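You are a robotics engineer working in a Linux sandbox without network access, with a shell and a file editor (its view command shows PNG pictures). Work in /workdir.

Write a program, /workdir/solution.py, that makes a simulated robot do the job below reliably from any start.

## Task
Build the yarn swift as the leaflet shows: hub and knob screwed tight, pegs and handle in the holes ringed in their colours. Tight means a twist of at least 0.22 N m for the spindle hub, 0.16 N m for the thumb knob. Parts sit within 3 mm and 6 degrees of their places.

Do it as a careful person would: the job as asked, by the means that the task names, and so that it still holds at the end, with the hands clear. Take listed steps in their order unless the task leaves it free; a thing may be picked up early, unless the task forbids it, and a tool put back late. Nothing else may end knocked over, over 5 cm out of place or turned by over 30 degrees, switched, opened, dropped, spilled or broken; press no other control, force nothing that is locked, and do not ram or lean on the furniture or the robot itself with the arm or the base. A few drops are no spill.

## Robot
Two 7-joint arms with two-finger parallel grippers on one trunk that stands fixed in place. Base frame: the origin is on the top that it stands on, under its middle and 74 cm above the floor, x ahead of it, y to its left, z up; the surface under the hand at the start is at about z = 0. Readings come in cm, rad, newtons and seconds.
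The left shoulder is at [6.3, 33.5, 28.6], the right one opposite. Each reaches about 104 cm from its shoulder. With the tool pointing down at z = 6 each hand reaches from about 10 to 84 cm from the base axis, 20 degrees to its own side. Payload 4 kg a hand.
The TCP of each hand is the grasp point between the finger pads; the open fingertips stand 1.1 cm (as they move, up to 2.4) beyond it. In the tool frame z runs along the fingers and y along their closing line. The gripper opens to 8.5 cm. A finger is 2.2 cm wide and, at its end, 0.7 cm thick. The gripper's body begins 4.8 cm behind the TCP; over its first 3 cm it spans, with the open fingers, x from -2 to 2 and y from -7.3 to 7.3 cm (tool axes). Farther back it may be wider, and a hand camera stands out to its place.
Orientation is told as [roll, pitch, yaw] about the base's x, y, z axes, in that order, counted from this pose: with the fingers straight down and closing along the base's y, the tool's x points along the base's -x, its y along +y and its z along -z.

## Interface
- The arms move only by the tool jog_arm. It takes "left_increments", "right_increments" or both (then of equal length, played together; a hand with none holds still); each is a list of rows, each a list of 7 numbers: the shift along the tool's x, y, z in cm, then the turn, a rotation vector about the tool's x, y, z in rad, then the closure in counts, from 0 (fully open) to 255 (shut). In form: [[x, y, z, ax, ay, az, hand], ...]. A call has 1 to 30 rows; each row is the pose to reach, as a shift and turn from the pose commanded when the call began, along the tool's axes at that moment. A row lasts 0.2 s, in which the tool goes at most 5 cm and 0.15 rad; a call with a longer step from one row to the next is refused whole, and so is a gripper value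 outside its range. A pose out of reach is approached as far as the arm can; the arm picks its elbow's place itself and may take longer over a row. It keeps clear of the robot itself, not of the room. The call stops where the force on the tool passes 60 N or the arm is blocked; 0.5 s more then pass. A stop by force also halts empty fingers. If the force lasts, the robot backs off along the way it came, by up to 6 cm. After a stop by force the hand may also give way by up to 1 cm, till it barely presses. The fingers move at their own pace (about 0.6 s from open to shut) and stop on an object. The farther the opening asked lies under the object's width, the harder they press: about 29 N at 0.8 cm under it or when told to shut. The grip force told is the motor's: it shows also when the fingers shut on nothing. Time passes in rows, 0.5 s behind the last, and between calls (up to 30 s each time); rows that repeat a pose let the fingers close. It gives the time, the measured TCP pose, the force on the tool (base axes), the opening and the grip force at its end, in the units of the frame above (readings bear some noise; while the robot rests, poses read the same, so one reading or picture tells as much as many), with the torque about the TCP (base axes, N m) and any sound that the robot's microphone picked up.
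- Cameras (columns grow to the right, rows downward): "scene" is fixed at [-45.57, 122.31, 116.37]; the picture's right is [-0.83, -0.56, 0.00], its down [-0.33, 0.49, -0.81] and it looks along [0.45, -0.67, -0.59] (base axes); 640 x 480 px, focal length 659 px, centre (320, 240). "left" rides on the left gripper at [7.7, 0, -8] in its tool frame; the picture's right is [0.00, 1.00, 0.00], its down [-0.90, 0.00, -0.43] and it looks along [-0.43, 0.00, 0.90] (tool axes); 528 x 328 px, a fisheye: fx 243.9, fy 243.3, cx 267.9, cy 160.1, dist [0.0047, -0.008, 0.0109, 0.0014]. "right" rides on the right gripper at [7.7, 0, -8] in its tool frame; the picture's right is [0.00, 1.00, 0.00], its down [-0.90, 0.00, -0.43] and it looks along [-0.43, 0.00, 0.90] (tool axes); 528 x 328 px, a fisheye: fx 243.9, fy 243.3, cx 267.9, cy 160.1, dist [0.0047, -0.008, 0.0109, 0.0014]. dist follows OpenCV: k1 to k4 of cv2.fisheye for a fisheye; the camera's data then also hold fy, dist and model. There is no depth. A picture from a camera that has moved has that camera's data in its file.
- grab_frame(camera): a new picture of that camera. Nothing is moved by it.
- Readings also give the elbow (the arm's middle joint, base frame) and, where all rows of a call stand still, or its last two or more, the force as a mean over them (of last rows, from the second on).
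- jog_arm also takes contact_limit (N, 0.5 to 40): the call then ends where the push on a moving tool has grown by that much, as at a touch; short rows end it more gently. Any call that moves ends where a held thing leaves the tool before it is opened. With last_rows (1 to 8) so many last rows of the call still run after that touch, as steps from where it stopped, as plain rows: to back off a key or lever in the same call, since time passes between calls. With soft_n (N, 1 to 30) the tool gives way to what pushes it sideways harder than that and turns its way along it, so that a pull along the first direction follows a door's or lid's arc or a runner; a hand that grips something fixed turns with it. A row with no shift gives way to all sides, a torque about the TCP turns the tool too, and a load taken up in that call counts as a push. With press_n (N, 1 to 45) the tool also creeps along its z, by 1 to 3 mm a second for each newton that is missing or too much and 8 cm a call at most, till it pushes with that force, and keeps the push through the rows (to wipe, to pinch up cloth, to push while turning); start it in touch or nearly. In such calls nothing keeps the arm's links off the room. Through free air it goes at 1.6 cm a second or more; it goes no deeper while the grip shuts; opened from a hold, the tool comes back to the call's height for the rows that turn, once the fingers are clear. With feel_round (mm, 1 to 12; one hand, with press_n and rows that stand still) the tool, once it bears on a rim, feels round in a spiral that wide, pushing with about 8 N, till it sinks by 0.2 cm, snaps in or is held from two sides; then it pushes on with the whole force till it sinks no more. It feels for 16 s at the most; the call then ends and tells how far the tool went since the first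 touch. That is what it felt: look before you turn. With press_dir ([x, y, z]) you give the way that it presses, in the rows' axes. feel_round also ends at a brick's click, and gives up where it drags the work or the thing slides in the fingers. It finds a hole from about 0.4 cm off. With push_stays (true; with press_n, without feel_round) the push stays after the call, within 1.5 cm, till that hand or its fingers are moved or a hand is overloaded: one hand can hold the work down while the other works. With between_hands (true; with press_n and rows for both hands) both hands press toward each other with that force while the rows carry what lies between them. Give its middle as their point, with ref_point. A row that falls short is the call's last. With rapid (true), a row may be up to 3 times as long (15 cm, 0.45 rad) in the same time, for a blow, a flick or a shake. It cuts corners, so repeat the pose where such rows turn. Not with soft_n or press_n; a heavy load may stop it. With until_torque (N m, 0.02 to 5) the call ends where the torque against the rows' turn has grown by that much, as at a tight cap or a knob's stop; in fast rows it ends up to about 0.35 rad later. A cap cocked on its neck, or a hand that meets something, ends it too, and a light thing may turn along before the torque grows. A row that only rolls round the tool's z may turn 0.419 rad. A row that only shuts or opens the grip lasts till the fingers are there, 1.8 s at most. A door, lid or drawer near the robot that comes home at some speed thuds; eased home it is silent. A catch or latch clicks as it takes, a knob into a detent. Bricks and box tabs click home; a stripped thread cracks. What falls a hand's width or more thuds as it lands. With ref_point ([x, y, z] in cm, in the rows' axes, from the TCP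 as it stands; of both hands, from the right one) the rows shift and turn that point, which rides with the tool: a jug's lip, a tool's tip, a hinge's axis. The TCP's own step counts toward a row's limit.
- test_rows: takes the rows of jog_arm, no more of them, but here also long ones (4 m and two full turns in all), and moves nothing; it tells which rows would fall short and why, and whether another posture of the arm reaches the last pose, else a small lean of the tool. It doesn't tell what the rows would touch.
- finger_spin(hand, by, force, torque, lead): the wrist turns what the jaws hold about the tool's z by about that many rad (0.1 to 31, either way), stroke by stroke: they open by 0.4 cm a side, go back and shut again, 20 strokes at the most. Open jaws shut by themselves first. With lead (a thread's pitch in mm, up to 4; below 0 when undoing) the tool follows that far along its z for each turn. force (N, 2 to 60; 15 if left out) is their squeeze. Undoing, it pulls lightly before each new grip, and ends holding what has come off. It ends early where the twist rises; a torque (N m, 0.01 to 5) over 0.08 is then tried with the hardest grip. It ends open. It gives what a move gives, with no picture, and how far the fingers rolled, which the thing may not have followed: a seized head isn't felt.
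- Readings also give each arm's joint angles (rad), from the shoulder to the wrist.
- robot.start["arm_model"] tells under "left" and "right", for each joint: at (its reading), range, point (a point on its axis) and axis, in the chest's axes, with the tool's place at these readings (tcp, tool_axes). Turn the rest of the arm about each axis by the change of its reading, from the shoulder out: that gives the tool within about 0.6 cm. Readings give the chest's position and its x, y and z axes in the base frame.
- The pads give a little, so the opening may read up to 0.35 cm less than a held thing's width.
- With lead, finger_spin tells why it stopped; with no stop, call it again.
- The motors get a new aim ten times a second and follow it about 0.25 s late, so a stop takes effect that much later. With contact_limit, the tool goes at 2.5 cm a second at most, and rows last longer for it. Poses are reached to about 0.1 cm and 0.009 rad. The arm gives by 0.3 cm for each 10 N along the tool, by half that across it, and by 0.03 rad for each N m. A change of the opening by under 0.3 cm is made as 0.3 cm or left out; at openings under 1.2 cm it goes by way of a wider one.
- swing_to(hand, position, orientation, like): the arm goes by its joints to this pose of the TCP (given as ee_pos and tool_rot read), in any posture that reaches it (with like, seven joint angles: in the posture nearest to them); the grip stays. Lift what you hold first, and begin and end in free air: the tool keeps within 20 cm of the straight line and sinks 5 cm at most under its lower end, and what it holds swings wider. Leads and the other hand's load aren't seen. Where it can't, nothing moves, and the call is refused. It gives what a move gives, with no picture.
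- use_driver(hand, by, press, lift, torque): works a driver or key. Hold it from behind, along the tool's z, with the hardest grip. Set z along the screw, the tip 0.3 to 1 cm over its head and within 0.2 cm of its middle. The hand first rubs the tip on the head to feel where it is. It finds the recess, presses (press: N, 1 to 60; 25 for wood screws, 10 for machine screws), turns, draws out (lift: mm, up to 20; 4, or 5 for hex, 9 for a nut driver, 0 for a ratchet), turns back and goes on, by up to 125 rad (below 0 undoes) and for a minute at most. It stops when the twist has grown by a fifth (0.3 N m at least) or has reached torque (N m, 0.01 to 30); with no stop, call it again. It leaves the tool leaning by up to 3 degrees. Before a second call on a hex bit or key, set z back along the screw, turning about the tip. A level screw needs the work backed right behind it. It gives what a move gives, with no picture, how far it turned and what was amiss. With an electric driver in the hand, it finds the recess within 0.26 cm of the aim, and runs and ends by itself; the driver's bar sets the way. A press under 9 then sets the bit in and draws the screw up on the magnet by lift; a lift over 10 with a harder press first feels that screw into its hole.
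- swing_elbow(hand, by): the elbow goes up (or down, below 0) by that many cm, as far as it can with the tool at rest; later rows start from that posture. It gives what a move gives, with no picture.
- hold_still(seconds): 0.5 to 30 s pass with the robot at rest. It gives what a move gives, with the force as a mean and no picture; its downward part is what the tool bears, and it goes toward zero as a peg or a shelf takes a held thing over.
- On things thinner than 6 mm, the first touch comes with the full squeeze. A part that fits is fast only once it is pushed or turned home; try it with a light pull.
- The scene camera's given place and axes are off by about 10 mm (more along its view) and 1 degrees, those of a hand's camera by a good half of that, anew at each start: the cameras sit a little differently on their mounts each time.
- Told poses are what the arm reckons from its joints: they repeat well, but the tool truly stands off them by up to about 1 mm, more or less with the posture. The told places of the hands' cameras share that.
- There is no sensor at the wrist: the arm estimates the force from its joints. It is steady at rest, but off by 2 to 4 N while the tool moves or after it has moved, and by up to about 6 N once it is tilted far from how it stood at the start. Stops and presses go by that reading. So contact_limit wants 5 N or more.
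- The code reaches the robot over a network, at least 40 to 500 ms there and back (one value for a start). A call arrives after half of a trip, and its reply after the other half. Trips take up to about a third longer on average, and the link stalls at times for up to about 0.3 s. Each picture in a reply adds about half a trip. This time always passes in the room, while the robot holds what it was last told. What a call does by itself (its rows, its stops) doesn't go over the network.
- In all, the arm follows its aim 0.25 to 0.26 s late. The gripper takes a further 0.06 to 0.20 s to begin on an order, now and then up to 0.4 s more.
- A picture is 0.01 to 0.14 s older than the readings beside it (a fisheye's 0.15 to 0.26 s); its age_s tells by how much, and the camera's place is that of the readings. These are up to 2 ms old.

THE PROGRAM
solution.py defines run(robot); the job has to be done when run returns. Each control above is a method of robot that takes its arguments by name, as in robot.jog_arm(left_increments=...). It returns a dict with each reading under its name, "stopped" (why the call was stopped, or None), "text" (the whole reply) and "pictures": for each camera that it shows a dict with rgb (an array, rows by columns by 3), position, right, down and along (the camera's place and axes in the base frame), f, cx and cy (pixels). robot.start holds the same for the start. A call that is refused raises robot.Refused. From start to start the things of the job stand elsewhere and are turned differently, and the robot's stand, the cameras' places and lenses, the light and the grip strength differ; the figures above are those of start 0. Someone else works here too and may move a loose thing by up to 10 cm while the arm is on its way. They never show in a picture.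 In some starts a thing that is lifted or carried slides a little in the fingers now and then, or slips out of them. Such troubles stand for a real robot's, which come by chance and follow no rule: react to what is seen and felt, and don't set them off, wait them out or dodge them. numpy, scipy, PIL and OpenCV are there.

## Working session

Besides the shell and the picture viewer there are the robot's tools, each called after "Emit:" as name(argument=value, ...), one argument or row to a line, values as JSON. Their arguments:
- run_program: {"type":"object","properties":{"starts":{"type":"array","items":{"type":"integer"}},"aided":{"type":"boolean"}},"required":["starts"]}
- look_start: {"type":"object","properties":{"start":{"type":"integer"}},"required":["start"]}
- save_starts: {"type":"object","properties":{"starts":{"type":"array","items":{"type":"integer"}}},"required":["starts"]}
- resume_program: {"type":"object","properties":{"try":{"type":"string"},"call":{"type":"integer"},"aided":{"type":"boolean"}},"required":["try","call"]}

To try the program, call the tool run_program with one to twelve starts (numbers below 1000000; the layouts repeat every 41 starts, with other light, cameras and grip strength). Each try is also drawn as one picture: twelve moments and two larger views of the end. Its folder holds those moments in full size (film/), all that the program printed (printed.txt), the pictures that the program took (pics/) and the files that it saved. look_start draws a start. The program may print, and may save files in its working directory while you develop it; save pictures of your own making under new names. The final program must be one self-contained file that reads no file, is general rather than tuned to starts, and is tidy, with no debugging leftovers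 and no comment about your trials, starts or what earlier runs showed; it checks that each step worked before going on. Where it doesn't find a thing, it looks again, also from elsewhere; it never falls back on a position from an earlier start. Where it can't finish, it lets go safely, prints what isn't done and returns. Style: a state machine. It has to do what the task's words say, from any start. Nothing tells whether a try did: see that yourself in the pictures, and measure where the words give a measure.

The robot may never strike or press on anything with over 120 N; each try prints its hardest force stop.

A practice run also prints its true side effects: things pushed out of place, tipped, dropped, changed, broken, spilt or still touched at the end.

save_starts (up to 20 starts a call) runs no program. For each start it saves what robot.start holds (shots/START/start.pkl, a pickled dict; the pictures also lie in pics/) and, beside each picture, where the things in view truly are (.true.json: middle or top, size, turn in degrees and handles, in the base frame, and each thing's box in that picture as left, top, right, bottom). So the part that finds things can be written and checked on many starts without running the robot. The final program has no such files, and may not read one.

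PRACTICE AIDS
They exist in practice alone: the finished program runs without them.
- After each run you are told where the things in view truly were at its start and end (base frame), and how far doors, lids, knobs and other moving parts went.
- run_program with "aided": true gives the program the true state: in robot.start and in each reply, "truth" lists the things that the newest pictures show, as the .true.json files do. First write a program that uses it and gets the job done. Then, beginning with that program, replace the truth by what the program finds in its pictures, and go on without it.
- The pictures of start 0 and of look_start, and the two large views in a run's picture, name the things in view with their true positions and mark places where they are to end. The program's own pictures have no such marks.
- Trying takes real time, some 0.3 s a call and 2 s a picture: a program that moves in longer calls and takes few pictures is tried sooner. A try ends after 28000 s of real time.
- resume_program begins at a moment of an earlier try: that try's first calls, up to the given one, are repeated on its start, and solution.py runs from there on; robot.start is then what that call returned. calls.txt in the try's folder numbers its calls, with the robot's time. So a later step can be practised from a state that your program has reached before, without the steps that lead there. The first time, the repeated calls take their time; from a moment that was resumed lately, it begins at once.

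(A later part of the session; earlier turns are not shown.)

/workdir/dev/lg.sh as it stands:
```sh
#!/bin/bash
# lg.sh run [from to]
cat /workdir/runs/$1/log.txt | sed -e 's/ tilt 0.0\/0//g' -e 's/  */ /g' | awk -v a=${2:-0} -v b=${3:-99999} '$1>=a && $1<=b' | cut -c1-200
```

Emit:
run_program(
  starts=[2,4,5,14,6,8,10,11,13,16,17,18],
  aided=true,
)

```text
start 2: the program ran to its end; ended at 1072 s after 657 calls; force stops 0; side effects: none; picture: runs/030_start2/film.png
truly, at the start (base frame, cm): studded foot bar middle [39.9, -16.4, 2.1], turned -101.0 degrees; cross foot bar middle [21.7, -2.0, 1.4], turned 47.0 degrees; bearing ring middle [32.6, 26.6, 0.4], turned 146.0 degrees; bearing ring middle [8.7, 16.1, 0.4], turned -96.0 degrees; lower arm middle [13.0, -2.3, 1.1], turned -137.0 degrees; upper arm middle [49.9, -34.1, 1.1], turned 52.0 degrees; skein peg middle [67.2, -37.1, 5.8], turned 60.0 degrees; skein peg middle [69.4, -33.2, 5.8], turned 60.0 degrees; skein peg middle [71.7, -29.3, 5.8], turned 60.0 degrees; skein peg middle [73.9, -25.4, 5.8], turned 60.0 degrees; winding handle middle [61.9, -48.3, 2.7], turned -130.0 degrees; spindle hub middle [19.1, -16.8, 1.8], turned -96.0 degrees; thumb knob middle [30.2, -36.7, 1.2], turned 26.0 degrees; yarn swift leaflet middle [58.2, 5.5, 13.3], turned -45.0 degrees; peg block middle [69.4, -33.2, 1.2], turned -30.0 degrees
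truly, at the end (base frame, cm): studded foot bar middle [38.6, -16.8, 2.1], turned 172.0 degrees; cross foot bar middle [38.6, -16.8, 1.4], turned -96.0 degrees; bearing ring middle [38.7, -16.8, 9.1], turned -159.0 degrees; lower arm middle [38.7, -16.9, 7.6], turned -7.0 degrees; upper arm middle [38.7, -16.9, 7.6], turned 83.0 degrees; skein peg middle [37.1, -29.3, 12.1], turned 72.0 degrees; skein peg middle [40.2, -4.5, 12.1], turned 102.0 degrees; skein peg middle [26.3, -15.3, 12.1], turned 107.0 degrees; skein peg middle [51.1, -18.5, 12.1], turned 74.0 degrees; winding handle middle [40.9, 1.6, 10.0], turned -66.0 degrees; spindle hub middle [38.6, -16.8, 6.7], turned 95.0 degrees; thumb knob middle [38.6, -16.8, 10.7], turned -6.0 degrees
PLAN: found no way to take the bearing ring
The yarn swift is built.

start 4: the program ran to its end; ended at 925 s after 553 calls; force stops 0; side effects: none; picture: runs/030_start4/film.png
truly, at the start (base frame, cm): studded foot bar middle [36.2, -15.9, 2.1], turned 106.0 degrees; cross foot bar middle [24.6, 5.4, 1.4], turned -5.0 degrees; bearing ring middle [15.9, 12.4, 0.4], turned 89.0 degrees; bearing ring middle [51.0, -4.5, 0.4], turned 143.0 degrees; lower arm middle [42.9, 18.7, 1.1], turned 2.0 degrees; upper arm middle [34.9, -35.5, 1.1], turned -1.0 degrees; skein peg middle [25.1, -42.2, 5.8], turned 4.0 degrees; skein peg middle [29.6, -41.9, 5.8], turned 4.0 degrees; skein peg middle [34.1, -41.6, 5.8], turned 4.0 degrees; skein peg middle [38.5, -41.3, 5.8], turned 4.0 degrees; winding handle middle [51.0, -28.2, 2.7], turned -35.0 degrees; spindle hub middle [47.8, 7.0, 1.8], turned 117.0 degrees; thumb knob middle [23.5, -5.2, 1.2], turned -10.0 degrees; yarn swift leaflet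 middle [66.0, -7.8, 13.3], turned -90.0 degrees; peg block middle [29.6, -41.9, 1.2], turned -86.0 degrees
truly, at the end (base frame, cm): studded foot bar middle [32.3, -2.6, 2.1], turned 174.0 degrees; cross foot bar middle [32.3, -2.6, 1.4], turned 84.0 degrees; bearing ring middle [32.3, -2.6, 9.1], turned 57.0 degrees; bearing ring middle [32.3, -2.6, 6.1], turned 140.0 degrees; lower arm middle [32.3, -2.6, 7.6], turned -6.0 degrees; upper arm middle [32.3, -2.6, 7.6], turned 84.0 degrees; skein peg middle [31.0, -15.0, 12.1], turned 63.0 degrees; skein peg middle [19.9, -1.2, 12.1], turned 93.0 degrees; skein peg middle [44.7, -3.9, 12.1], turned 60.0 degrees; skein peg middle [33.7, 9.9, 12.1], turned 82.0 degrees; winding handle middle [34.3, 15.9, 10.0], turned 26.0 degrees; spindle hub middle [32.3, -2.6, 6.7], turned -145.0 degrees; thumb knob middle [32.3, -2.6, 10.7], turned -12.0 degrees; felt needle pad middle [28.5, 76.0, 0.8], turned 0.0 degrees; peg block middle [29.5, -41.8, 1.2], turned -86.0 degrees; yarn cone middle [25.5, 84.5, 3.2], turned 0.0 degrees
The yarn swift is built.

start 5: the program ran to its end; ended at 1097 s after 531 calls; force stops 0; side effects: none; picture: runs/030_start5/film.png
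truly, at the start (base frame, cm): studded foot bar middle [37.8, 4.6, 2.1], turned -159.0 degrees; cross foot bar middle [31.1, 29.0, 1.4], turned 170.0 degrees; bearing ring middle [17.0, 51.5, 0.4], turned 99.0 degrees; bearing ring middle [32.6, 49.1, 0.4], turned -99.0 degrees; lower arm middle [30.5, 42.2, 1.1], turned 5.0 degrees; upper arm middle [32.4, -8.7, 1.1], turned -174.0 degrees; skein peg middle [36.3, -21.6, 5.8], turned -3.0 degrees; skein peg middle [40.8, -21.8, 5.8], turned -3.0 degrees; skein peg middle [45.3, -22.0, 5.8], turned -3.0 degrees; skein peg middle [49.8, -22.2, 5.8], turned -3.0 degrees; winding handle middle [32.0, -31.9, 2.7], turned -93.0 degrees; spindle hub middle [16.1, 15.4, 1.8], turned -161.0 degrees; thumb knob middle [41.4, 18.8, 1.2], turned -49.0 degrees; peg block middle [40.8, -21.8, 1.2], turned -93.0 degrees; yarn swift leaflet middle [65.2, 8.9, 13.3], turned -90.0 degrees
truly, at the end (base frame, cm): studded foot bar middle [28.0, 10.1, 2.1], turned 176.0 degrees; cross foot bar middle [28.0, 10.1, 1.4], turned -94.0 degrees; bearing ring middle [27.9, 10.1, 9.1], turned -7.0 degrees; lower arm middle [28.0, 10.1, 7.6], turned -4.0 degrees; upper arm middle [28.0, 10.1, 7.6], turned -95.0 degrees; skein peg middle [15.5, 11.0, 12.1], turned 65.0 degrees; skein peg middle [40.4, 9.1, 12.1], turned 34.0 degrees; skein peg middle [27.0, -2.4, 12.1], turned 52.0 degrees; skein peg middle [29.0, 22.5, 12.1], turned 64.0 degrees; winding handle middle [26.5, -8.4, 10.0], turned -44.0 degrees; spindle hub middle [28.0, 10.1, 6.7], turned -120.0 degrees; thumb knob middle [28.0, 10.1, 10.7], turned -95.0 degrees
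The yarn swift is built.

start 14: the program ran to its end; ended at 916 s after 521 calls; force stops 0; side effects: none; picture: runs/030_start14/film.png
truly, at the start (base frame, cm): studded foot bar middle [37.8, -14.4, 2.1], turned -168.0 degrees; cross foot bar middle [26.8, 11.6, 1.4], turned 166.0 degrees; bearing ring middle [21.3, -1.0, 0.4], turned 92.0 degrees; bearing ring middle [48.7, 32.3, 0.4], turned -50.0 degrees; lower arm middle [34.0, 23.4, 1.1], turned 1.0 degrees; upper arm middle [40.5, -30.8, 1.1], turned 0.0 degrees; skein peg middle [26.0, -43.2, 5.8], turned 17.0 degrees; skein peg middle [30.3, -41.9, 5.8], turned 17.0 degrees; skein peg middle [34.7, -40.6, 5.8], turned 17.0 degrees; skein peg middle [39.0, -39.3, 5.8], turned 17.0 degrees; winding handle middle [37.5, -23.6, 2.7], turned -65.0 degrees; spindle hub middle [44.9, 0.2, 1.8], turned -99.0 degrees; thumb knob middle [22.6, -24.8, 1.2], turned 59.0 degrees; peg block middle [30.3, -41.9, 1.2], turned -73.0 degrees; yarn swift leaflet middle [65.9, -3.7, 13.3], turned -89.0 degrees
truly, at the end (base frame, cm): studded foot bar middle [36.1, 2.2, 2.1], turned 167.0 degrees; cross foot bar middle [36.0, 2.2, 1.4], turned -103.0 degrees; bearing ring middle [36.1, 2.2, 6.1], turned 105.0 degrees; bearing ring middle [36.1, 2.2, 9.1], turned -95.0 degrees; lower arm middle [36.1, 2.2, 7.6], turned -13.0 degrees; upper arm middle [36.1, 2.2, 7.6], turned 76.0 degrees; skein peg middle [33.2, -10.0, 12.1], turned 77.0 degrees; skein peg middle [39.0, 14.3, 12.1], turned 120.0 degrees; skein peg middle [48.3, -0.7, 12.1], turned 63.0 degrees; skein peg middle [23.9, 5.0, 12.1], turned 92.0 degrees; winding handle middle [40.4, 20.3, 10.0], turned -18.0 degrees;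 spindle hub middle [36.1, 2.2, 6.7], turned 140.0 degrees; thumb knob middle [36.1, 2.2, 10.7], turned 91.0 degrees; peg block middle [30.3, -41.9, 1.2], turned -73.0 degrees; felt needle pad middle [28.5, 81.0, 0.8], turned 0.0 degrees; yarn cone middle [25.5, 89.5, 3.2], turned 0.0 degrees
The yarn swift is built.

start 6: the program ran to its end; ended at 253 s after 188 calls; force stops 0; side effects: swift hub is still touched; picture: runs/030_start6/film.png
truly, at the start (base frame, cm): studded foot bar middle [18.1, 13.0, 2.1], turned -12.0 degrees; cross foot bar middle [34.4, 36.6, 1.4], turned 0.0 degrees; bearing ring middle [15.3, 20.9, 0.4], turned 12.0 degrees; bearing ring middle [41.7, 29.4, 0.4], turned 161.0 degrees; lower arm middle [20.1, 45.2, 1.1], turned -10.0 degrees; upper arm middle [26.8, -9.2, 1.1], turned 11.0 degrees; skein peg middle [23.6, -19.3, 5.8], turned 2.0 degrees; skein peg middle [28.1, -19.1, 5.8], turned 2.0 degrees; skein peg middle [32.6, -19.0, 5.8], turned 2.0 degrees; skein peg middle [37.1, -18.8, 5.8], turned 2.0 degrees; winding handle middle [48.1, -18.9, 2.7], turned 66.0 degrees; spindle hub middle [31.4, 25.1, 1.8], turned -81.0 degrees; thumb knob middle [37.0, 5.1, 1.2], turned -164.0 degrees; yarn swift leaflet middle [60.5, 17.3, 13.3], turned -90.0 degrees; peg block middle [28.1, -19.1, 1.2], turned -88.0 degrees
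truly, at the end (base frame, cm): studded foot bar middle [25.7, 12.3, 2.1], turned -171.0 degrees; cross foot bar middle [25.7, 12.3, 1.4], turned -80.0 degrees; bearing ring middle [15.3, 20.9, 0.4], turned 12.0 degrees; bearing ring middle [41.7, 29.4, 0.4], turned 161.0 degrees; lower arm middle [20.1, 45.2, 1.1], turned -10.0 degrees; upper arm middle [26.8, -9.2, 1.1], turned 11.0 degrees; skein peg middle [23.6, -19.3, 5.8], turned 2.0 degrees; skein peg middle [28.1, -19.1, 5.8], turned 2.0 degrees; skein peg middle [32.6, -19.0, 5.8], turned 2.0 degrees; skein peg middle [37.1, -18.8, 5.8], turned 2.0 degrees; winding handle middle [48.1, -18.9, 2.7], turned 66.0 degrees; spindle hub middle [25.7, 12.3, 7.4], turned 169.0 degrees; thumb knob middle [37.0, 5.1, 1.2], turned -164.0 degrees; peg block middle [28.1, -19.1, 1.2], turned -88.0 degrees; yarn swift leaflet middle [60.5, 17.3, 13.3], turned -90.0 degrees
SCREW: the hand can't turn on (out of reach)
RECOVER: the arm stopped short (out of reach)
SEARCH: found no way to park the right hand
SEARCH: found no way to park the right hand
SEARCH: found no way to park the right hand
SEARCH: found no way to park the right hand
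SEARCH: found no way to park the right hand
SEARCH: found no way to park the right hand
WS:
       ~~~~~~~~^^^^^^^^^^^^^^^^^^^^^^^^^^^^^^^^^^^^^^^^^^^^^^
  File "solution.py", line 943, in jog
    return jog({self: rows}, **options)
  File "solution.py", line 986, in jog
    reply = first.robot.jog_arm(**{f"{hand.side}_increments": rows[hand] for hand in rows}, **options)
  File "solution.py", line 2373, in call
    raise Watchdog(f"calls {s.n} real {time.time() - s.t0:.0f} sim {DEV['t']} troubles {DEV.get('troubles')}")
<run_path>.Watchdog: calls 189 real 642 sim 250.2 troubles 8

start 8: the program ran to its end; ended at 1030 s after 559 calls; force stops 0; side effects: none; picture: runs/030_start8/film.png
truly, at the start (base frame, cm): studded foot bar middle [20.0, 18.8, 2.1], turned 68.0 degrees; cross foot bar middle [47.2, 18.2, 1.4], turned 102.0 degrees; bearing ring middle [27.8, 57.2, 0.4], turned 111.0 degrees; bearing ring middle [37.4, 24.9, 0.4], turned 115.0 degrees; lower arm middle [29.4, 43.4, 1.1], turned -10.0 degrees; upper arm middle [48.4, -22.2, 1.1], turned 2.0 degrees; skein peg middle [39.7, -2.3, 5.8], turned -30.0 degrees; skein peg middle [43.6, -4.6, 5.8], turned -30.0 degrees; skein peg middle [47.5, -6.8, 5.8], turned -30.0 degrees; skein peg middle [51.4, -9.1, 5.8], turned -30.0 degrees; winding handle middle [15.6, -7.5, 2.7], turned -156.0 degrees; spindle hub middle [50.0, 52.4, 1.8], turned 10.0 degrees; thumb knob middle [30.6, 26.0, 1.2], turned 161.0 degrees; peg block middle [43.6, -4.6, 1.2], turned -120.0 degrees; yarn swift leaflet middle [66.4, 21.7, 13.3], turned -89.0 degrees
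truly, at the end (base frame, cm): studded foot bar middle [21.9, 14.3, 2.1], turned -6.0 degrees; cross foot bar middle [21.9, 14.3, 1.4], turned 84.0 degrees; lower arm middle [21.9, 14.3, 7.6], turned -7.0 degrees; upper arm middle [21.9, 14.3, 7.6], turned -97.0 degrees; skein peg middle [34.3, 12.8, 12.1], turned -20.0 degrees; skein peg middle [9.5, 15.8, 12.1], turned 18.0 degrees; skein peg middle [20.4, 1.9, 12.1], turned 2.0 degrees; skein peg middle [23.5, 26.7, 12.1], turned 15.0 degrees; winding handle middle [19.6, -4.1, 10.0], turned -125.0 degrees; thumb knob middle [21.9, 14.3, 10.7], turned 130.0 degrees
The yarn swift is built.

start 10: the program ran to its end; ended at 1105 s after 653 calls; force stops 0; side effects: none; picture: runs/030_start10/film.png
truly, at the start (base frame, cm): studded foot bar middle [30.2, -8.4, 2.1], turned 8.0 degrees; cross foot bar middle [32.5, 12.6, 1.4], turned 51.0 degrees; bearing ring middle [26.6, 35.8, 0.4], turned 142.0 degrees; bearing ring middle [43.2, 37.1, 0.4], turned 1.0 degrees; lower arm middle [36.1, 29.0, 1.1], turned -1.0 degrees; upper arm middle [39.4, -25.6, 1.1], turned -177.0 degrees; skein peg middle [22.0, -32.6, 5.8], turned 2.0 degrees; skein peg middle [26.5, -32.5, 5.8], turned 2.0 degrees; skein peg middle [31.0, -32.4, 5.8], turned 2.0 degrees; skein peg middle [35.5, -32.2, 5.8], turned 2.0 degrees; winding handle middle [39.3, -34.3, 2.7], turned -15.0 degrees; spindle hub middle [13.7, 2.6, 1.8], turned 161.0 degrees; thumb knob middle [9.3, -17.9, 1.2], turned 124.0 degrees; yarn swift leaflet middle [59.5, 1.4, 13.3], turned -92.0 degrees; peg block middle [26.5, -32.5, 1.2], turned -88.0 degrees
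truly, at the end (base frame, cm): studded foot bar middle [25.6, -4.2, 2.1], turned 15.0 degrees; cross foot bar middle [25.6, -4.2, 1.4], turned 105.0 degrees; bearing ring middle [25.6, -4.2, 9.1], turned -71.0 degrees; lower arm middle [25.7, -4.1, 7.6], turned 14.0 degrees; upper arm middle [25.7, -4.1, 7.6], turned -76.0 degrees; skein peg middle [22.6, 8.0, 12.1], turned 144.0 degrees; skein peg middle [13.5, -7.1, 12.1], turned 80.0 degrees; skein peg middle [37.8, -1.1, 12.1], turned 50.0 degrees; skein peg middle [28.7, -16.3, 12.1], turned 37.0 degrees; winding handle middle [30.3, -22.2, 10.0], turned 22.0 degrees; spindle hub middle [25.6, -4.2, 6.7], turned -107.0 degrees; thumb knob middle [25.6, -4.2, 10.7], turned 152.0 degrees; felt needle pad middle [23.5, 86.0, 0.8], turned 0.0 degrees
CHECK: the skein peg isn't in its place
INSERT: the winding handle doesn't go into its place
The yarn swift is built.

start 11: the program ran to its end; ended at 372 s after 229 calls; force stops 0; side effects: none; picture: runs/030_start11/film.png
truly, at the start (base frame, cm): studded foot bar middle [35.2, 28.8, 2.1], turned 20.0 degrees; cross foot bar middle [21.4, 7.2, 1.4], turned -35.0 degrees; bearing ring middle [19.2, 56.4, 0.4], turned -4.0 degrees; bearing ring middle [47.6, 52.4, 0.4], turned -71.0 degrees; lower arm middle [13.8, 42.3, 1.1], turned 178.0 degrees; upper arm middle [40.0, -30.0, 1.1], turned -168.0 degrees; skein peg middle [23.8, -12.4, 5.8], turned 11.0 degrees; skein peg middle [28.2, -11.5, 5.8], turned 11.0 degrees; skein peg middle [32.6, -10.7, 5.8], turned 11.0 degrees; skein peg middle [37.0, -9.8, 5.8], turned 11.0 degrees; winding handle middle [43.9, -14.1, 2.7], turned -130.0 degrees; spindle hub middle [16.6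, 30.2, 1.8], turned 75.0 degrees; thumb knob middle [4.4, -15.1, 1.2], turned -77.0 degrees; peg block middle [28.2, -11.5, 1.2], turned -79.0 degrees; yarn swift leaflet middle [60.9, 17.8, 13.3], turned -92.0 degrees
truly, at the end (base frame, cm): studded foot bar middle [29.0, 12.3, 2.1], turned -43.0 degrees; cross foot bar middle [29.1, 12.4, 1.4], turned 47.0 degrees; bearing ring middle [19.2, 56.4, 0.4], turned -4.0 degrees; bearing ring middle [47.6, 52.4, 0.4], turned -71.0 degrees; lower arm middle [13.8, 42.3, 1.1], turned 178.0 degrees; upper arm middle [40.0, -30.0, 1.1], turned -168.0 degrees; skein peg middle [23.8, -12.4, 5.8], turned 11.0 degrees; skein peg middle [28.2, -11.5, 5.8], turned 11.0 degrees; skein peg middle [32.6, -10.7, 5.8], turned 11.0 degrees; skein peg middle [37.0, -9.8, 5.8], turned 11.0 degrees; winding handle middle [43.9, -14.1, 2.7], turned -130.0 degrees; spindle hub middle [29.0, 12.3, 7.4], turned 11.0 degrees; thumb knob middle [4.4, -15.1, 1.2], turned -77.0 degrees; peg block middle [28.2, -11.5, 1.2], turned -79.0 degrees; yarn swift leaflet middle [60.9, 17.8, 13.3], turned -92.0 degrees
SCREW: row 1 steps farther than a row can; nothing moved
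PICK: row 1 steps farther than a row can; nothing moved
PICK: row 1 steps farther than a row can; nothing moved
PICK: row 1 steps farther than a row can; nothing moved
PICK: row 1 steps farther than a row can; nothing moved
PICK: row 1 steps farther than a row can; nothing moved
PICK: row 1 steps farther than a row can; nothing moved
PICK: row 1 steps farther than a row can; nothing moved
WS:
       ~~~~~~~~^^^^^^^^^^^^^^^^^^^^^^^^^^^^^^^^^^^^^^^^^^^^^^
  File "solution.py", line 943, in jog
    return jog({self: rows}, **options)
  File "solution.py", line 986, in jog
    reply = first.robot.jog_arm(**{f"{hand.side}_increments": rows[hand] for hand in rows}, **options)
  File "solution.py", line 2373, in call
    raise Watchdog(f"calls {s.n} real {time.time() - s.t0:.0f} sim {DEV['t']} troubles {DEV.get('troubles')}")
<run_path>.Watchdog: calls 230 real 798 sim 371.6 troubles 8

start 13: the program ran to its end; ended at 979 s after 531 calls; force stops 0; side effects: none; picture: runs/030_start13/film.png
truly, at the start (base frame, cm): studded foot bar middle [34.1, 0.3, 2.1], turned -158.0 degrees; cross foot bar middle [40.2, 56.4, 1.4], turned 170.0 degrees; bearing ring middle [37.2, 32.5, 0.4], turned 166.0 degrees; bearing ring middle [29.8, 30.3, 0.4], turned 124.0 degrees; lower arm middle [26.6, 44.5, 1.1], turned 177.0 degrees; upper arm middle [36.8, -10.1, 1.1], turned 1.0 degrees; skein peg middle [22.6, -27.0, 5.8], turned 23.0 degrees; skein peg middle [26.7, -25.2, 5.8], turned 23.0 degrees; skein peg middle [30.9, -23.5, 5.8], turned 23.0 degrees; skein peg middle [35.0, -21.7, 5.8], turned 23.0 degrees; winding handle middle [49.8, -29.4, 2.7], turned 169.0 degrees; spindle hub middle [45.2, 22.3, 1.8], turned -30.0 degrees; thumb knob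 middle [30.6, 15.9, 1.2], turned -60.0 degrees; yarn swift leaflet middle [63.5, 18.0, 13.3], turned -97.0 degrees; peg block middle [26.7, -25.2, 1.2], turned -67.0 degrees
truly, at the end (base frame, cm): studded foot bar middle [30.8, 7.6, 2.1], turned 177.0 degrees; cross foot bar middle [30.7, 7.6, 1.4], turned 87.0 degrees; bearing ring middle [30.8, 7.6, 9.1], turned 141.0 degrees; lower arm middle [30.8, 7.6, 7.6], turned 178.0 degrees; upper arm middle [30.8, 7.6, 7.6], turned -92.0 degrees; skein peg middle [31.2, 20.1, 12.1], turned 77.0 degrees; skein peg middle [30.3, -4.9, 12.1], turned 39.0 degrees; skein peg middle [18.3, 8.1, 12.1], turned 24.0 degrees; skein peg middle [43.3, 7.1, 12.1], turned 53.0 degrees; winding handle middle [30.1, -11.0, 10.0], turned -174.0 degrees; spindle hub middle [30.8, 7.6, 6.7], turned 145.0 degrees; thumb knob middle [30.8, 7.6, 10.7], turned 29.0 degrees
The yarn swift is built.

start 16: the program ran to its end; ended at 484 s after 267 calls; force stops 1, the hardest at 67 N; side effects: swift base is still touched; swift foot is still touched; swift hub is still touched; picture: runs/030_start16/film.png
truly, at the start (base frame, cm): studded foot bar middle [36.0, 25.2, 2.1], turned -6.0 degrees; cross foot bar middle [29.5, 35.8, 1.4], turned -2.0 degrees; bearing ring middle [36.2, 63.8, 0.4], turned -63.0 degrees; bearing ring middle [46.4, 41.2, 0.4], turned 164.0 degrees; lower arm middle [28.1, 52.1, 1.1], turned -170.0 degrees; upper arm middle [32.3, -6.6, 1.1], turned 178.0 degrees; skein peg middle [36.6, -16.9, 5.8], turned 7.0 degrees; skein peg middle [41.1, -16.3, 5.8], turned 7.0 degrees; skein peg middle [45.5, -15.7, 5.8], turned 7.0 degrees; skein peg middle [50.0, -15.2, 5.8], turned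 7.0 degrees; winding handle middle [52.3, 6.1, 2.7], turned 133.0 degrees; spindle hub middle [45.6, 63.5, 1.8], turned 37.0 degrees; thumb knob middle [20.0, 16.7, 1.2], turned -5.0 degrees; yarn swift leaflet middle [65.6, 22.5, 13.3], turned -92.0 degrees; peg block middle [41.1, -16.3, 1.2], turned -83.0 degrees
truly, at the end (base frame, cm): studded foot bar middle [11.7, 3.1, 7.4], turned 30.0 degrees; cross foot bar middle [11.5, 2.8, 6.8], turned -55.0 degrees; bearing ring middle [36.2, 63.8, 0.4], turned -63.0 degrees; bearing ring middle [46.4, 41.2, 0.4], turned 164.0 degrees; lower arm middle [28.1, 52.1, 1.1], turned -170.0 degrees; upper arm middle [32.3, -6.6, 1.1], turned 178.0 degrees; skein peg middle [36.6, -16.9, 5.8], turned 7.0 degrees; skein peg middle [41.1, -16.3, 5.8], turned 7.0 degrees; skein peg middle [45.5, -15.7, 5.8], turned 7.0 degrees; skein peg middle [50.0, -15.2, 5.8], turned 7.0 degrees; winding handle middle [52.3, 6.1, 2.7], turned 133.0 degrees; spindle hub middle [12.9, 5.1, 11.8], turned -156.0 degrees; thumb knob middle [20.0, 16.7, 1.2], turned -5.0 degrees; peg block middle [41.1, -16.3, 1.2], turned -83.0 degrees
SCREW: the hand can't turn on (out of reach)
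SCREW: the hand can't turn on (out of reach)
SCREW: the hand can't turn on (out of reach)
SCREW: the hand can't turn on (out of reach)
SCREW: the hand can't turn on (out of reach)
SCREW: the hand can't turn on (out of reach)
SCREW: the hand can't turn on (out of reach)
CARRY: the arm stopped short (stopped in row 29 (left hand): the force on the tool passed its limit at 67 N (the readings are from after the stop); the commanded pose is now the measured one)
WS:
       ~~~~~~~~^^^^^^^^^^^^^^^^^^^^^^^^^^^^^^^^^^^^^^^^^^^^^^
  File "solution.py", line 943, in jog
    return jog({self: rows}, **options)
  File "solution.py", line 986, in jog
    reply = first.robot.jog_arm(**{f"{hand.side}_increments": rows[hand] for hand in rows}, **options)
  File "solution.py", line 2373, in call
    raise Watchdog(f"calls {s.n} real {time.time() - s.t0:.0f} sim {DEV['t']} troubles {DEV.get('troubles')}")
<run_path>.Watchdog: calls 268 real 938 sim 483.7 troubles 8

start 17: the program ran to its end; ended at 1141 s after 595 calls; force stops 0; side effects: none; picture: runs/030_start17/film.png
truly, at the start (base frame, cm): studded foot bar middle [14.9, 13.9, 2.1], turned 164.0 degrees; cross foot bar middle [48.6, 32.3, 1.4], turned -88.0 degrees; bearing ring middle [21.2, 60.2, 0.4], turned 58.0 degrees; bearing ring middle [41.9, 24.6, 0.4], turned 173.0 degrees; lower arm middle [23.7, 46.4, 1.1], turned -174.0 degrees; upper arm middle [43.0, -4.9, 1.1], turned -1.0 degrees; skein peg middle [36.1, -13.1, 5.8], turned -19.0 degrees; skein peg middle [40.4, -14.5, 5.8], turned -19.0 degrees; skein peg middle [44.6, -16.0, 5.8], turned -19.0 degrees; skein peg middle [48.9, -17.4, 5.8], turned -19.0 degrees; winding handle middle [39.5, 6.0, 2.7], turned -83.0 degrees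; spindle hub middle [19.6, 29.2, 1.8], turned 93.0 degrees; thumb knob middle [26.8, 23.0, 1.2], turned -172.0 degrees; peg block middle [40.4, -14.5, 1.2], turned -109.0 degrees; yarn swift leaflet middle [64.9, 20.1, 13.3], turned -91.0 degrees
truly, at the end (base frame, cm): studded foot bar middle [28.2, 10.5, 2.1], turned 32.0 degrees; cross foot bar middle [28.1, 10.4, 1.4], turned 122.0 degrees; bearing ring middle [28.1, 10.5, 9.1], turned -49.0 degrees; lower arm middle [28.1, 10.5, 7.6], turned 33.0 degrees; upper arm middle [28.1, 10.5, 7.6], turned -58.0 degrees; skein peg middle [17.6, 3.8, 12.1], turned -37.0 degrees; skein peg middle [38.7, 17.3, 12.1], turned 7.0 degrees; skein peg middle [34.8, -0.1, 12.1], turned -23.0 degrees; skein peg middle [21.5, 21.1, 12.1], turned 45.0 degrees; winding handle middle [38.0, -5.3, 10.0], turned -84.0 degrees; spindle hub middle [28.2, 10.5, 6.7], turned -98.0 degrees; thumb knob middle [28.2, 10.5, 10.7], turned -142.0 degrees
The yarn swift is built.

start 18: the program ran to its end; ended at 953 s after 495 calls; force stops 0; side effects: none; picture: runs/030_start18/film.png
truly, at the start (base frame, cm): studded foot bar middle [32.0, -14.2, 2.1], turned 85.0 degrees; cross foot bar middle [10.5, -17.1, 1.4], turned -145.0 degrees; bearing ring middle [39.2, 2.8, 0.4], turned 31.0 degrees; bearing ring middle [24.1, 26.9, 0.4], turned 134.0 degrees; lower arm middle [25.5, 9.7, 1.1], turned 5.0 degrees; upper arm middle [46.9, -41.5, 1.1], turned -3.0 degrees; skein peg middle [27.6, -49.0, 5.8], turned -10.0 degrees; skein peg middle [32.0, -49.8, 5.8], turned -10.0 degrees; skein peg middle [36.4, -50.6, 5.8], turned -10.0 degrees; skein peg middle [40.8, -51.4, 5.8], turned -10.0 degrees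; winding handle middle [46.9, -52.4, 2.7], turned -120.0 degrees; spindle hub middle [33.4, 22.8, 1.8], turned 96.0 degrees; thumb knob middle [35.7, -33.6, 1.2], turned -159.0 degrees; yarn swift leaflet middle [60.8, -13.5, 13.3], turned -91.0 degrees; peg block middle [32.0, -49.8, 1.2], turned -100.0 degrees
truly, at the end (base frame, cm): studded foot bar middle [30.0, -8.1, 2.1], turned 95.0 degrees; cross foot bar middle [30.0, -8.1, 1.4], turned 5.0 degrees; bearing ring middle [30.0, -8.2, 9.1], turned 104.0 degrees; lower arm middle [30.0, -8.2, 7.6], turned -85.0 degrees; upper arm middle [30.0, -8.2, 7.6], turned 5.0 degrees; skein peg middle [28.9, 4.3, 12.1], turned 77.0 degrees; skein peg middle [31.2, -20.6, 12.1], turned 47.0 degrees; skein peg middle [42.4, -7.1, 12.1], turned 47.0 degrees; skein peg middle [17.5, -9.3, 12.1], turned 77.0 degrees; winding handle middle [48.5, -6.5, 10.0], turned -60.0 degrees; spindle hub middle [30.0, -8.1, 6.7], turned -26.0 degrees; thumb knob middle [30.0, -8.1, 10.7], turned -23.0 degrees; felt needle pad middle [23.5, 71.0, 0.8], turned 0.0 degrees; peg block middle [31.9, -49.8, 1.2], turned -100.0 degrees; yarn cone middle [29.0, 79.5, 3.2], turned 0.0 degrees; yarn cone middle [29.0, 88.0, 3.2], turned 0.0 degrees
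The yarn swift is built.
```

```bash
cd /workdir; dev/lg.sh 030_start6 195 300 | cut -c1-260 | head -60; echo; tail -n 32 runs/030_start6/calls.txt | cut -c1-200 | head -24
```

```text
 197.1 set down -0.06
 200.2 confirm spindle hub matched 0.82 like 0.87 sight 1.0 moved [-0.18 -0.05] [spindle [0.16 0. 0. ] ]
 200.2 PLAN spindle hub
 200.2 saved, call 101 real 460.58
 200.2 try spindle hub right 0.41 from [ 0.95 65.13 3.6 3.5 -0. -0. ] to [ 1.16 49.2 7. 4.08 -0. -0. ] open 5.38 True True
 200.2 PICK spindle hub
 206.1 confirm spindle hub matched 0.73 like 0.9 sight 1.0 moved [0.02 0.1 ] [spindle [0.17 0.1 0. ] ]
 210.8 grasp off [ 0.03 0.02 -0.03]
 214.2 CARRY spindle hub
 218.7 INSERT spindle hub
 218.7 hold 1.54 1.54 slid [-0.08 0.12 0.11] -0.96 [spindle [ 0.12 0.05 -0.11] tilt 1.1/0]
 218.7 swift matched 0.74 like 0.93 [studded [ 0.11 0.11 -0.05] y-0.2]
 221.0 hold 1.47 1.47 slid [-0.06 0.01 0.01] -0.21 [spindle [ 0.12 0.09 -0.1 ] tilt 0.4/1]
 221.0 swift matched 0.74 like 0.82 [studded [ 0.13 0.08 -0.05] y-0.2]
 223.1 over [ 0.03 -0.02 0.95]
 225.2 lowered -0.06 [1. 0.8 1.6]
 225.2 SCREW spindle hub
 229.4 | ["right hand out of reach, approached as far as the arm can: row 13 (row 13: the arm would meet the robot's body; short by 0.0 cm an"] z 6.99 F [-4.2 -2.2 5.2]
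 229.4 TROUBLE SCREW the hand can't turn on (out of reach)
 229.4 RECOVER spindle hub
 231.7 | ["right hand out of reach, approached as far as the arm can: row 1 (row 1: the arm would meet the robot's body; short by 0.7 cm and "] z 7.07 F [-1.2 0.1 -0.4]
 231.7 TROUBLE RECOVER the arm stopped short (out of reach)
 231.7 RECOVER spindle hub
 232.6 | ["right hand out of reach, approached as far as the arm can: row 1 (row 1: the arm would meet the robot's body; short by 0.5 cm and "] z 7.07 F [-1.1 0.1 -0.4]
 232.6 SEARCH spindle hub
 233.8 test_rows right hand would fall short: row 1, 2, 3, 4, 5, 6, 7, 8, 9 (row 1: the arm would meet the robot's body; short by 8.0 cm and 0.0 rad; another posture of the arm reaches the last pose)
 233.8 test_rows right hand would fall short: row 1, 2 (row 1: the arm would meet the robot's body; short by 8.0 cm and 0.0 rad; another posture of the arm reaches the last pose)
 233.8 test_rows right hand would fall short: row 1 (row 1: the arm would meet the robot's body; short by 8.0 cm and 0.0 rad; another posture of the arm reaches the last pose)
 233.8 swift matched 0.0 like 0.0 [studded [ 0.13 0.08 -0.05] y-0.2]
 233.8 swift matched 0.0 like 0.0 [studded [ 0.13 0.08 -0.05] y-0.2]
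 233.8 test_rows right hand would fall short: row 1, 2 (row 1: the arm would meet the robot's body; short by 8.0 cm and 0.0 rad; another posture of the arm reaches the last pose)
 233.8 test_rows right hand would fall short: row 1, 2 (row 1: the arm would meet the robot's body; short by 14.9 cm and 0.0 rad; another posture of the arm reaches the last pose)
 233.8 test_rows right hand would fall short: row 1, 2 (row 1: the arm would meet the robot's body; short by 8.0 cm and 0.0 rad; another posture of the arm reaches the last pose)
 233.8 test_rows right hand would fall short: row 1, 2 (row 1: the arm would meet the robot's body; short by 19.9 cm and 0.0 rad; another posture of the arm reaches the last pose)
 233.8 test_rows right hand would fall short: row 1, 2 (row 1: the arm would meet the robot's body; short by 8.0 cm and 0.0 rad; another posture of the arm reaches the last pose)
 233.8 test_rows right hand would fall short: row 1, 2 (row 1: the arm would meet the robot's body; short by 8.0 cm and 0.0 rad; another posture of the arm reaches the last pose)
 233.8 test_rows right hand would fall short: row 1, 2, 3, 4 (row 1: the arm would meet the robot's body; short by 8.0 cm and 0.0 rad; another posture of the arm reaches the last pose)
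 233.8 TROUBLE SEARCH found no way to park the right hand
 233.8 RECOVER spindle hub
 237.1 | ["right hand out of reach, approached as far as the arm can: row 1 (row 1: the arm would meet the robot's body; short by 0.5 cm and "] z 7.07 F [-1.1 -0.1 -0.2]
 237.1 SEARCH spindle hub
 237.1 test_rows right hand would fall short: row 1, 2, 3, 4, 5, 6, 7, 8, 9 (row 1: the arm would meet the robot's body; short by 8.0 cm and 0.0 rad; another posture of the arm reaches the last pose)
 237.1 test_rows right hand would fall short: row 1, 2 (row 1: the arm would meet the robot's body; short by 8.0 cm and 0.0 rad; another posture of the arm reaches the last pose)
 237.1 test_rows right hand would fall short: row 1 (row 1: the arm would meet the robot's body; short by 8.0 cm and 0.0 rad; another posture of the arm reaches the last pose)
 237.1 swift matched 0.0 like 0.0 [studded [ 0.13 0.08 -0.05] y-0.2]
 237.1 swift matched 0.0 like 0.0 [studded [ 0.13 0.08 -0.05] y-0.2]
 237.1 test_rows right hand would fall short: row 1, 2 (row 1: the arm would meet the robot's body; short by 8.0 cm and 0.0 rad; another posture of the arm reaches the last pose)
 237.1 test_rows right hand would fall short: row 1, 2 (row 1: the arm would meet the robot's body; short by 14.9 cm and 0.0 rad; another posture of the arm reaches the last pose)
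 237.1 test_rows right hand would fall short: row 1, 2 (row 1: the arm would meet the robot's body; short by 8.0 cm and 0.0 rad; another posture of the arm reaches the last pose)
 237.1 test_rows right hand would fall short: row 1, 2 (row 1: the arm would meet the robot's body; short by 19.9 cm and 0.0 rad; another posture of the arm reaches the last pose)
 237.1 test_rows right hand would fall short: row 1, 2 (row 1: the arm would meet the robot's body; short by 8.0 cm and 0.0 rad; another posture of the arm reaches the last pose)
 237.1 test_rows right hand would fall short: row 1, 2 (row 1: the arm would meet the robot's body; short by 8.0 cm and 0.0 rad; another posture of the arm reaches the last pose)
 237.1 test_rows right hand would fall short: row 1, 2, 3, 4 (row 1: the arm would meet the robot's body; short by 8.0 cm and 0.0 rad; another posture of the arm reaches the last pose)
 237.1 TROUBLE SEARCH found no way to park the right hand
 237.1 RECOVER spindle hub
 240.4 | ["right hand out of reach, approached as far as the arm can: row 1 (row 1: the arm would meet the robot's body; short by 0.5 cm and "] z 7.07 F [-1.1 0.1 -0.2]
 240.4 SEARCH spindle hub
 240.4 test_rows right hand would fall short: row 1, 2, 3, 4, 5, 6, 7, 8, 9 (row 1: the arm would meet the robot's body; short by 8.0 cm and 0.0 rad; another posture of the arm reaches the last pose)
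 240.4 test_rows right hand would fall short: row 1, 2 (row 1: the arm would meet the robot's body; short by 8.0 cm and 0.0 rad; another posture of the arm reaches the last pose)
 240.4 test_rows right hand would fall short: row 1 (row 1: the arm would meet the robot's body; short by 8.0 cm and 0.0 rad; another posture of the arm reaches the last pose)

157 243.8 s test_rows
158 244.0 s test_rows
159 244.2 s test_rows
160 244.6 s test_rows
161 244.9 s test_rows
162 245.1 s test_rows
163 245.5 s test_rows
164 245.7 s test_rows
165 245.9 s test_rows
166 246.1 s test_rows
167 247.0 s jog_arm
168 247.2 s test_rows
169 247.4 s test_rows
170 247.6 s test_rows
171 247.9 s test_rows
172 248.2 s test_rows
173 248.4 s test_rows
174 248.8 s test_rows
175 249.0 s test_rows
176 249.2 s test_rows
177 249.3 s test_rows
178 250.2 s jog_arm
179 250.4 s test_rows
180 250.5 s test_rows
```

```bash
cd /workdir; dev/lg.sh 030_start11 255 320 | cut -c1-220 | head -40; echo; dev/lg.sh 030_start16 255 500 | grep -v "try\|saved" | cut -c1-220 | head -70
```

```text
 266.2 swift matched 0.91 like 0.84 [studded [-0.04 0.01 -0.05] y-0.0]
 266.2 PLAN spindle hub
 266.2 saved, call 146 real 648.48
 266.2 try spindle hub left 0.38 from [-0.73 31.21 6.8 4.13 0. 0. ] to [-0.73 31.21 6.8 4.13 0. 0. ] open 5.38 True True
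 266.2 PICK spindle hub
 273.7 confirm spindle hub matched 0.74 like 0.78 sight 1.0 moved [-0.14 0.07] [spindle [-0.05 0.08 -0.2 ] ]
 278.2 grasp off [ 0.08 -0.03 0.01]
 282.6 | ['left hand out of reach, approached as far as the arm can: row 8 (row 8: joint 1, 7 at its end (1 is at the shoulder); short by 0.2'] z 8.02 F [-2.2 -1.1 2.4]
 282.6 TROUBLE PICK row 1 steps farther than a row can; nothing moved
 282.6 RECOVER spindle hub
 286.2 SEARCH spindle hub
 286.2 PLAN spindle hub
 286.2 saved, call 158 real 677.37
 286.2 try spindle hub left 0.06 from [-0.73 31.06 6.8 4.92 0. 0. ] to [-0.73 31.06 6.8 4.92 0. 0. ] open 5.38 True True
 286.2 PICK spindle hub
 289.7 confirm spindle hub matched 0.66 like 0.82 sight 1.0 moved [-0.05 -0. ] [spindle [-0.11 0.08 -0.2 ] ]
 293.9 grasp off [ 0.04 -0.01 -0.04]
 297.3 | ['left hand out of reach, approached as far as the arm can: row 4 (row 4: joint 1, 7 at its end (1 is at the shoulder); short by 0.2'] z 8.1 F [-0.9 1.4 1. ]
 297.3 TROUBLE PICK row 1 steps farther than a row can; nothing moved
 297.3 RECOVER spindle hub
 300.9 SEARCH spindle hub
 300.9 PLAN spindle hub
 300.9 saved, call 170 real 702.58
 300.9 try spindle hub left 0.06 from [-0.73 31.03 6.8 4.92 0. 0. ] to [-0.73 31.03 6.8 4.92 0. 0. ] open 5.38 True True
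 300.9 PICK spindle hub
 304.2 confirm spindle hub matched 0.65 like 0.8 sight 1.0 moved [-0.06 -0.01] [spindle [-0.16 -0.03 -0.2 ] ]
 308.4 grasp off [-0.01 -0.05 -0. ]
 311.8 | ['left hand out of reach, approached as far as the arm can: row 4 (row 4: joint 1, 7 at its end (1 is at the shoulder); short by 0.2'] z 8.01 F [-1. -0.6 2.1]
 311.8 TROUBLE PICK row 1 steps farther than a row can; nothing moved
 311.8 RECOVER spindle hub
 315.4 SEARCH spindle hub
 315.4 PLAN spindle hub
 315.4 saved, call 182 real 727.12
 315.4 try spindle hub left 0.06 from [-0.73 30.99 6.8 4.92 0. 0. ] to [-0.73 30.99 6.8 4.92 0. 0. ] open 5.38 True True
 315.4 PICK spindle hub
 318.7 confirm spindle hub matched 0.69 like 0.79 sight 1.0 moved [-0.02 0.04] [spindle [-0.08 0.01 -0.2 ] ]

 256.0 SCREW spindle hub
 263.9 | ['left hand out of reach, approached as far as the arm can: row 28 (row 28: joint 6, 7 at its end (1 is at the shoulder); short by 0'] z 6.52 F [ 0.6 1.3 14.4]
 263.9 TROUBLE SCREW the hand can't turn on (out of reach)
 263.9 RECOVER spindle hub
 269.6 SEARCH spindle hub
 271.0 test_rows left hand would fall short: row 2, 3, 4 (row 2: joint 6, 7 at its end (1 is at the shoulder); short by 2.5 cm and 0.087 rad; another posture of the arm reaches the last pose)
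 280.2 swift matched 0.88 like 0.84 [studded [ 0.15 0.04 -0.05] y-0.4]
 280.2 PLAN spindle hub
 280.2 PICK spindle hub
 284.8 confirm spindle hub matched 0.71 like 0.83 sight 1.0 moved [ 0.04 -0.02] [spindle [ 0.09 -0.03 -0.19] tilt 0.1/0]
 289.8 grasp off [ 0.03 0.01 -0.02]
 298.3 SCREW spindle hub
 306.2 | ['left hand out of reach, approached as far as the arm can: row 28 (row 28: joint 6, 7 at its end (1 is at the shoulder); short by 0'] z 6.47 F [ 0.8 -0.1 6.9]
 306.2 TROUBLE SCREW the hand can't turn on (out of reach)
 306.2 RECOVER spindle hub
 312.1 SEARCH spindle hub
 313.4 test_rows left hand would fall short: row 2, 3, 4 (row 2: joint 6, 7 at its end (1 is at the shoulder); short by 2.5 cm and 0.087 rad; another posture of the arm reaches the last pose)
 322.6 swift matched 0.89 like 0.83 [studded [ 0.07 -0.04 -0.05] y-0.3]
 322.6 PLAN spindle hub
 322.6 PICK spindle hub
 327.1 confirm spindle hub matched 0.71 like 0.89 sight 1.0 moved [-0.07 0.1 ] [spindle [ 0.08 -0.07 -0.17] tilt 0.3/0]
 332.4 grasp off [ 0.03 -0.03 -0.04]
 340.3 SCREW spindle hub
 348.2 | ['left hand out of reach, approached as far as the arm can: row 28 (row 28: joint 6, 7 at its end (1 is at the shoulder); short by 0'] z 6.37 F [-5. -2.6 20.8]
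 348.2 TROUBLE SCREW the hand can't turn on (out of reach)
 348.2 RECOVER spindle hub
 354.7 SEARCH spindle hub
 356.1 test_rows left hand would fall short: row 2, 3, 4 (row 2: joint 6, 7 at its end (1 is at the shoulder); short by 2.4 cm and 0.087 rad; another posture of the arm reaches the last pose)
 365.4 swift matched 0.91 like 0.84 [studded [ 0.08 -0.04 -0.05] y-0.3]
 365.4 PLAN spindle hub
 365.4 PICK spindle hub
 370.0 confirm spindle hub matched 0.72 like 0.83 sight 1.0 moved [-0.04 0.01] [spindle [ 0.03 -0.08 -0.15] tilt 0.1/0]
 375.0 grasp off [0.03 0.02 0.03]
 383.0 SCREW spindle hub
 391.0 | ['left hand out of reach, approached as far as the arm can: row 28 (row 28: joint 6, 7 at its end (1 is at the shoulder); short by 0'] z 6.31 F [ 0.9 -0.9 8.3]
 391.0 TROUBLE SCREW the hand can't turn on (out of reach)
 391.0 RECOVER spindle hub
 396.9 SEARCH spindle hub
 398.3 test_rows left hand would fall short: row 2, 3, 4 (row 2: joint 6, 7 at its end (1 is at the shoulder); short by 2.4 cm and 0.07 rad; another posture of the arm reaches the last pose)
 407.5 swift matched 0.9 like 0.84 [studded [ 0.07 0.02 -0.05] y-0.5]
 407.5 PLAN spindle hub
 407.5 PICK spindle hub
 412.1 confirm spindle hub matched 0.74 like 0.81 sight 1.0 moved [-0.01 0.03] [spindle [ 0.07 0. -0.13] tilt 0.1/0]
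 417.3 grasp off [ 0.03 -0.01 -0.07]
 425.5 SCREW spindle hub
 433.5 | ['left hand out of reach, approached as far as the arm can: row 28 (row 28: joint 6, 7 at its end (1 is at the shoulder); short by 0'] z 6.2 F [ 2. -3.6 20.6]
 433.5 TROUBLE SCREW the hand can't turn on (out of reach)
 433.5 RECOVER spindle hub
 439.7 SEARCH spindle hub
 441.1 test_rows left hand would fall short: row 2, 3, 4 (row 2: joint 6, 7 at its end (1 is at the shoulder); short by 2.3 cm and 0.07 rad; another posture of the arm reaches the last pose)
 450.2 swift matched 0.89 like 0.84 [studded [ 0.1 0.03 -0.05] y-0.5]
 450.2 PLAN spindle hub
 450.2 PICK spindle hub
 454.8 confirm spindle hub matched 0.71 like 0.83 sight 1.0 moved [-0.03 0.01] [spindle [ 0.05 0.01 -0.24] tilt 0.2/0]
 459.8 grasp off [ 0.04 -0.06 -0.03]
 468.0 SCREW spindle hub
 476.1 | ['left hand out of reach, approached as far as the arm can: row 28 (row 28: joint 6, 7 at its end (1 is at the shoulder); short by 0'] z 6.13 F [ 0.5 -1.2 20.9]
 476.1 TROUBLE SCREW the hand can't turn on (out of reach)
 476.1 RECOVER spindle hub
 477.0 CARRY spindle hub
 483.7 | ['stopped in row 29 (left hand): the force on the tool passed its limit at 67 N (the readings are from after the stop)'] z 10.34 F [1.7 0.8 1.7]
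 483.7 TROUBLE CARRY the arm stopped short (stopped in row 29 (left hand): the force on the tool passed its limit at 67 N (the readings are from after the stop); the commanded pose is now the measured
 483.7 RECOVER spindle hub
 483.7 Traceback (most recent call last):
 483.7 END real 937.83
```

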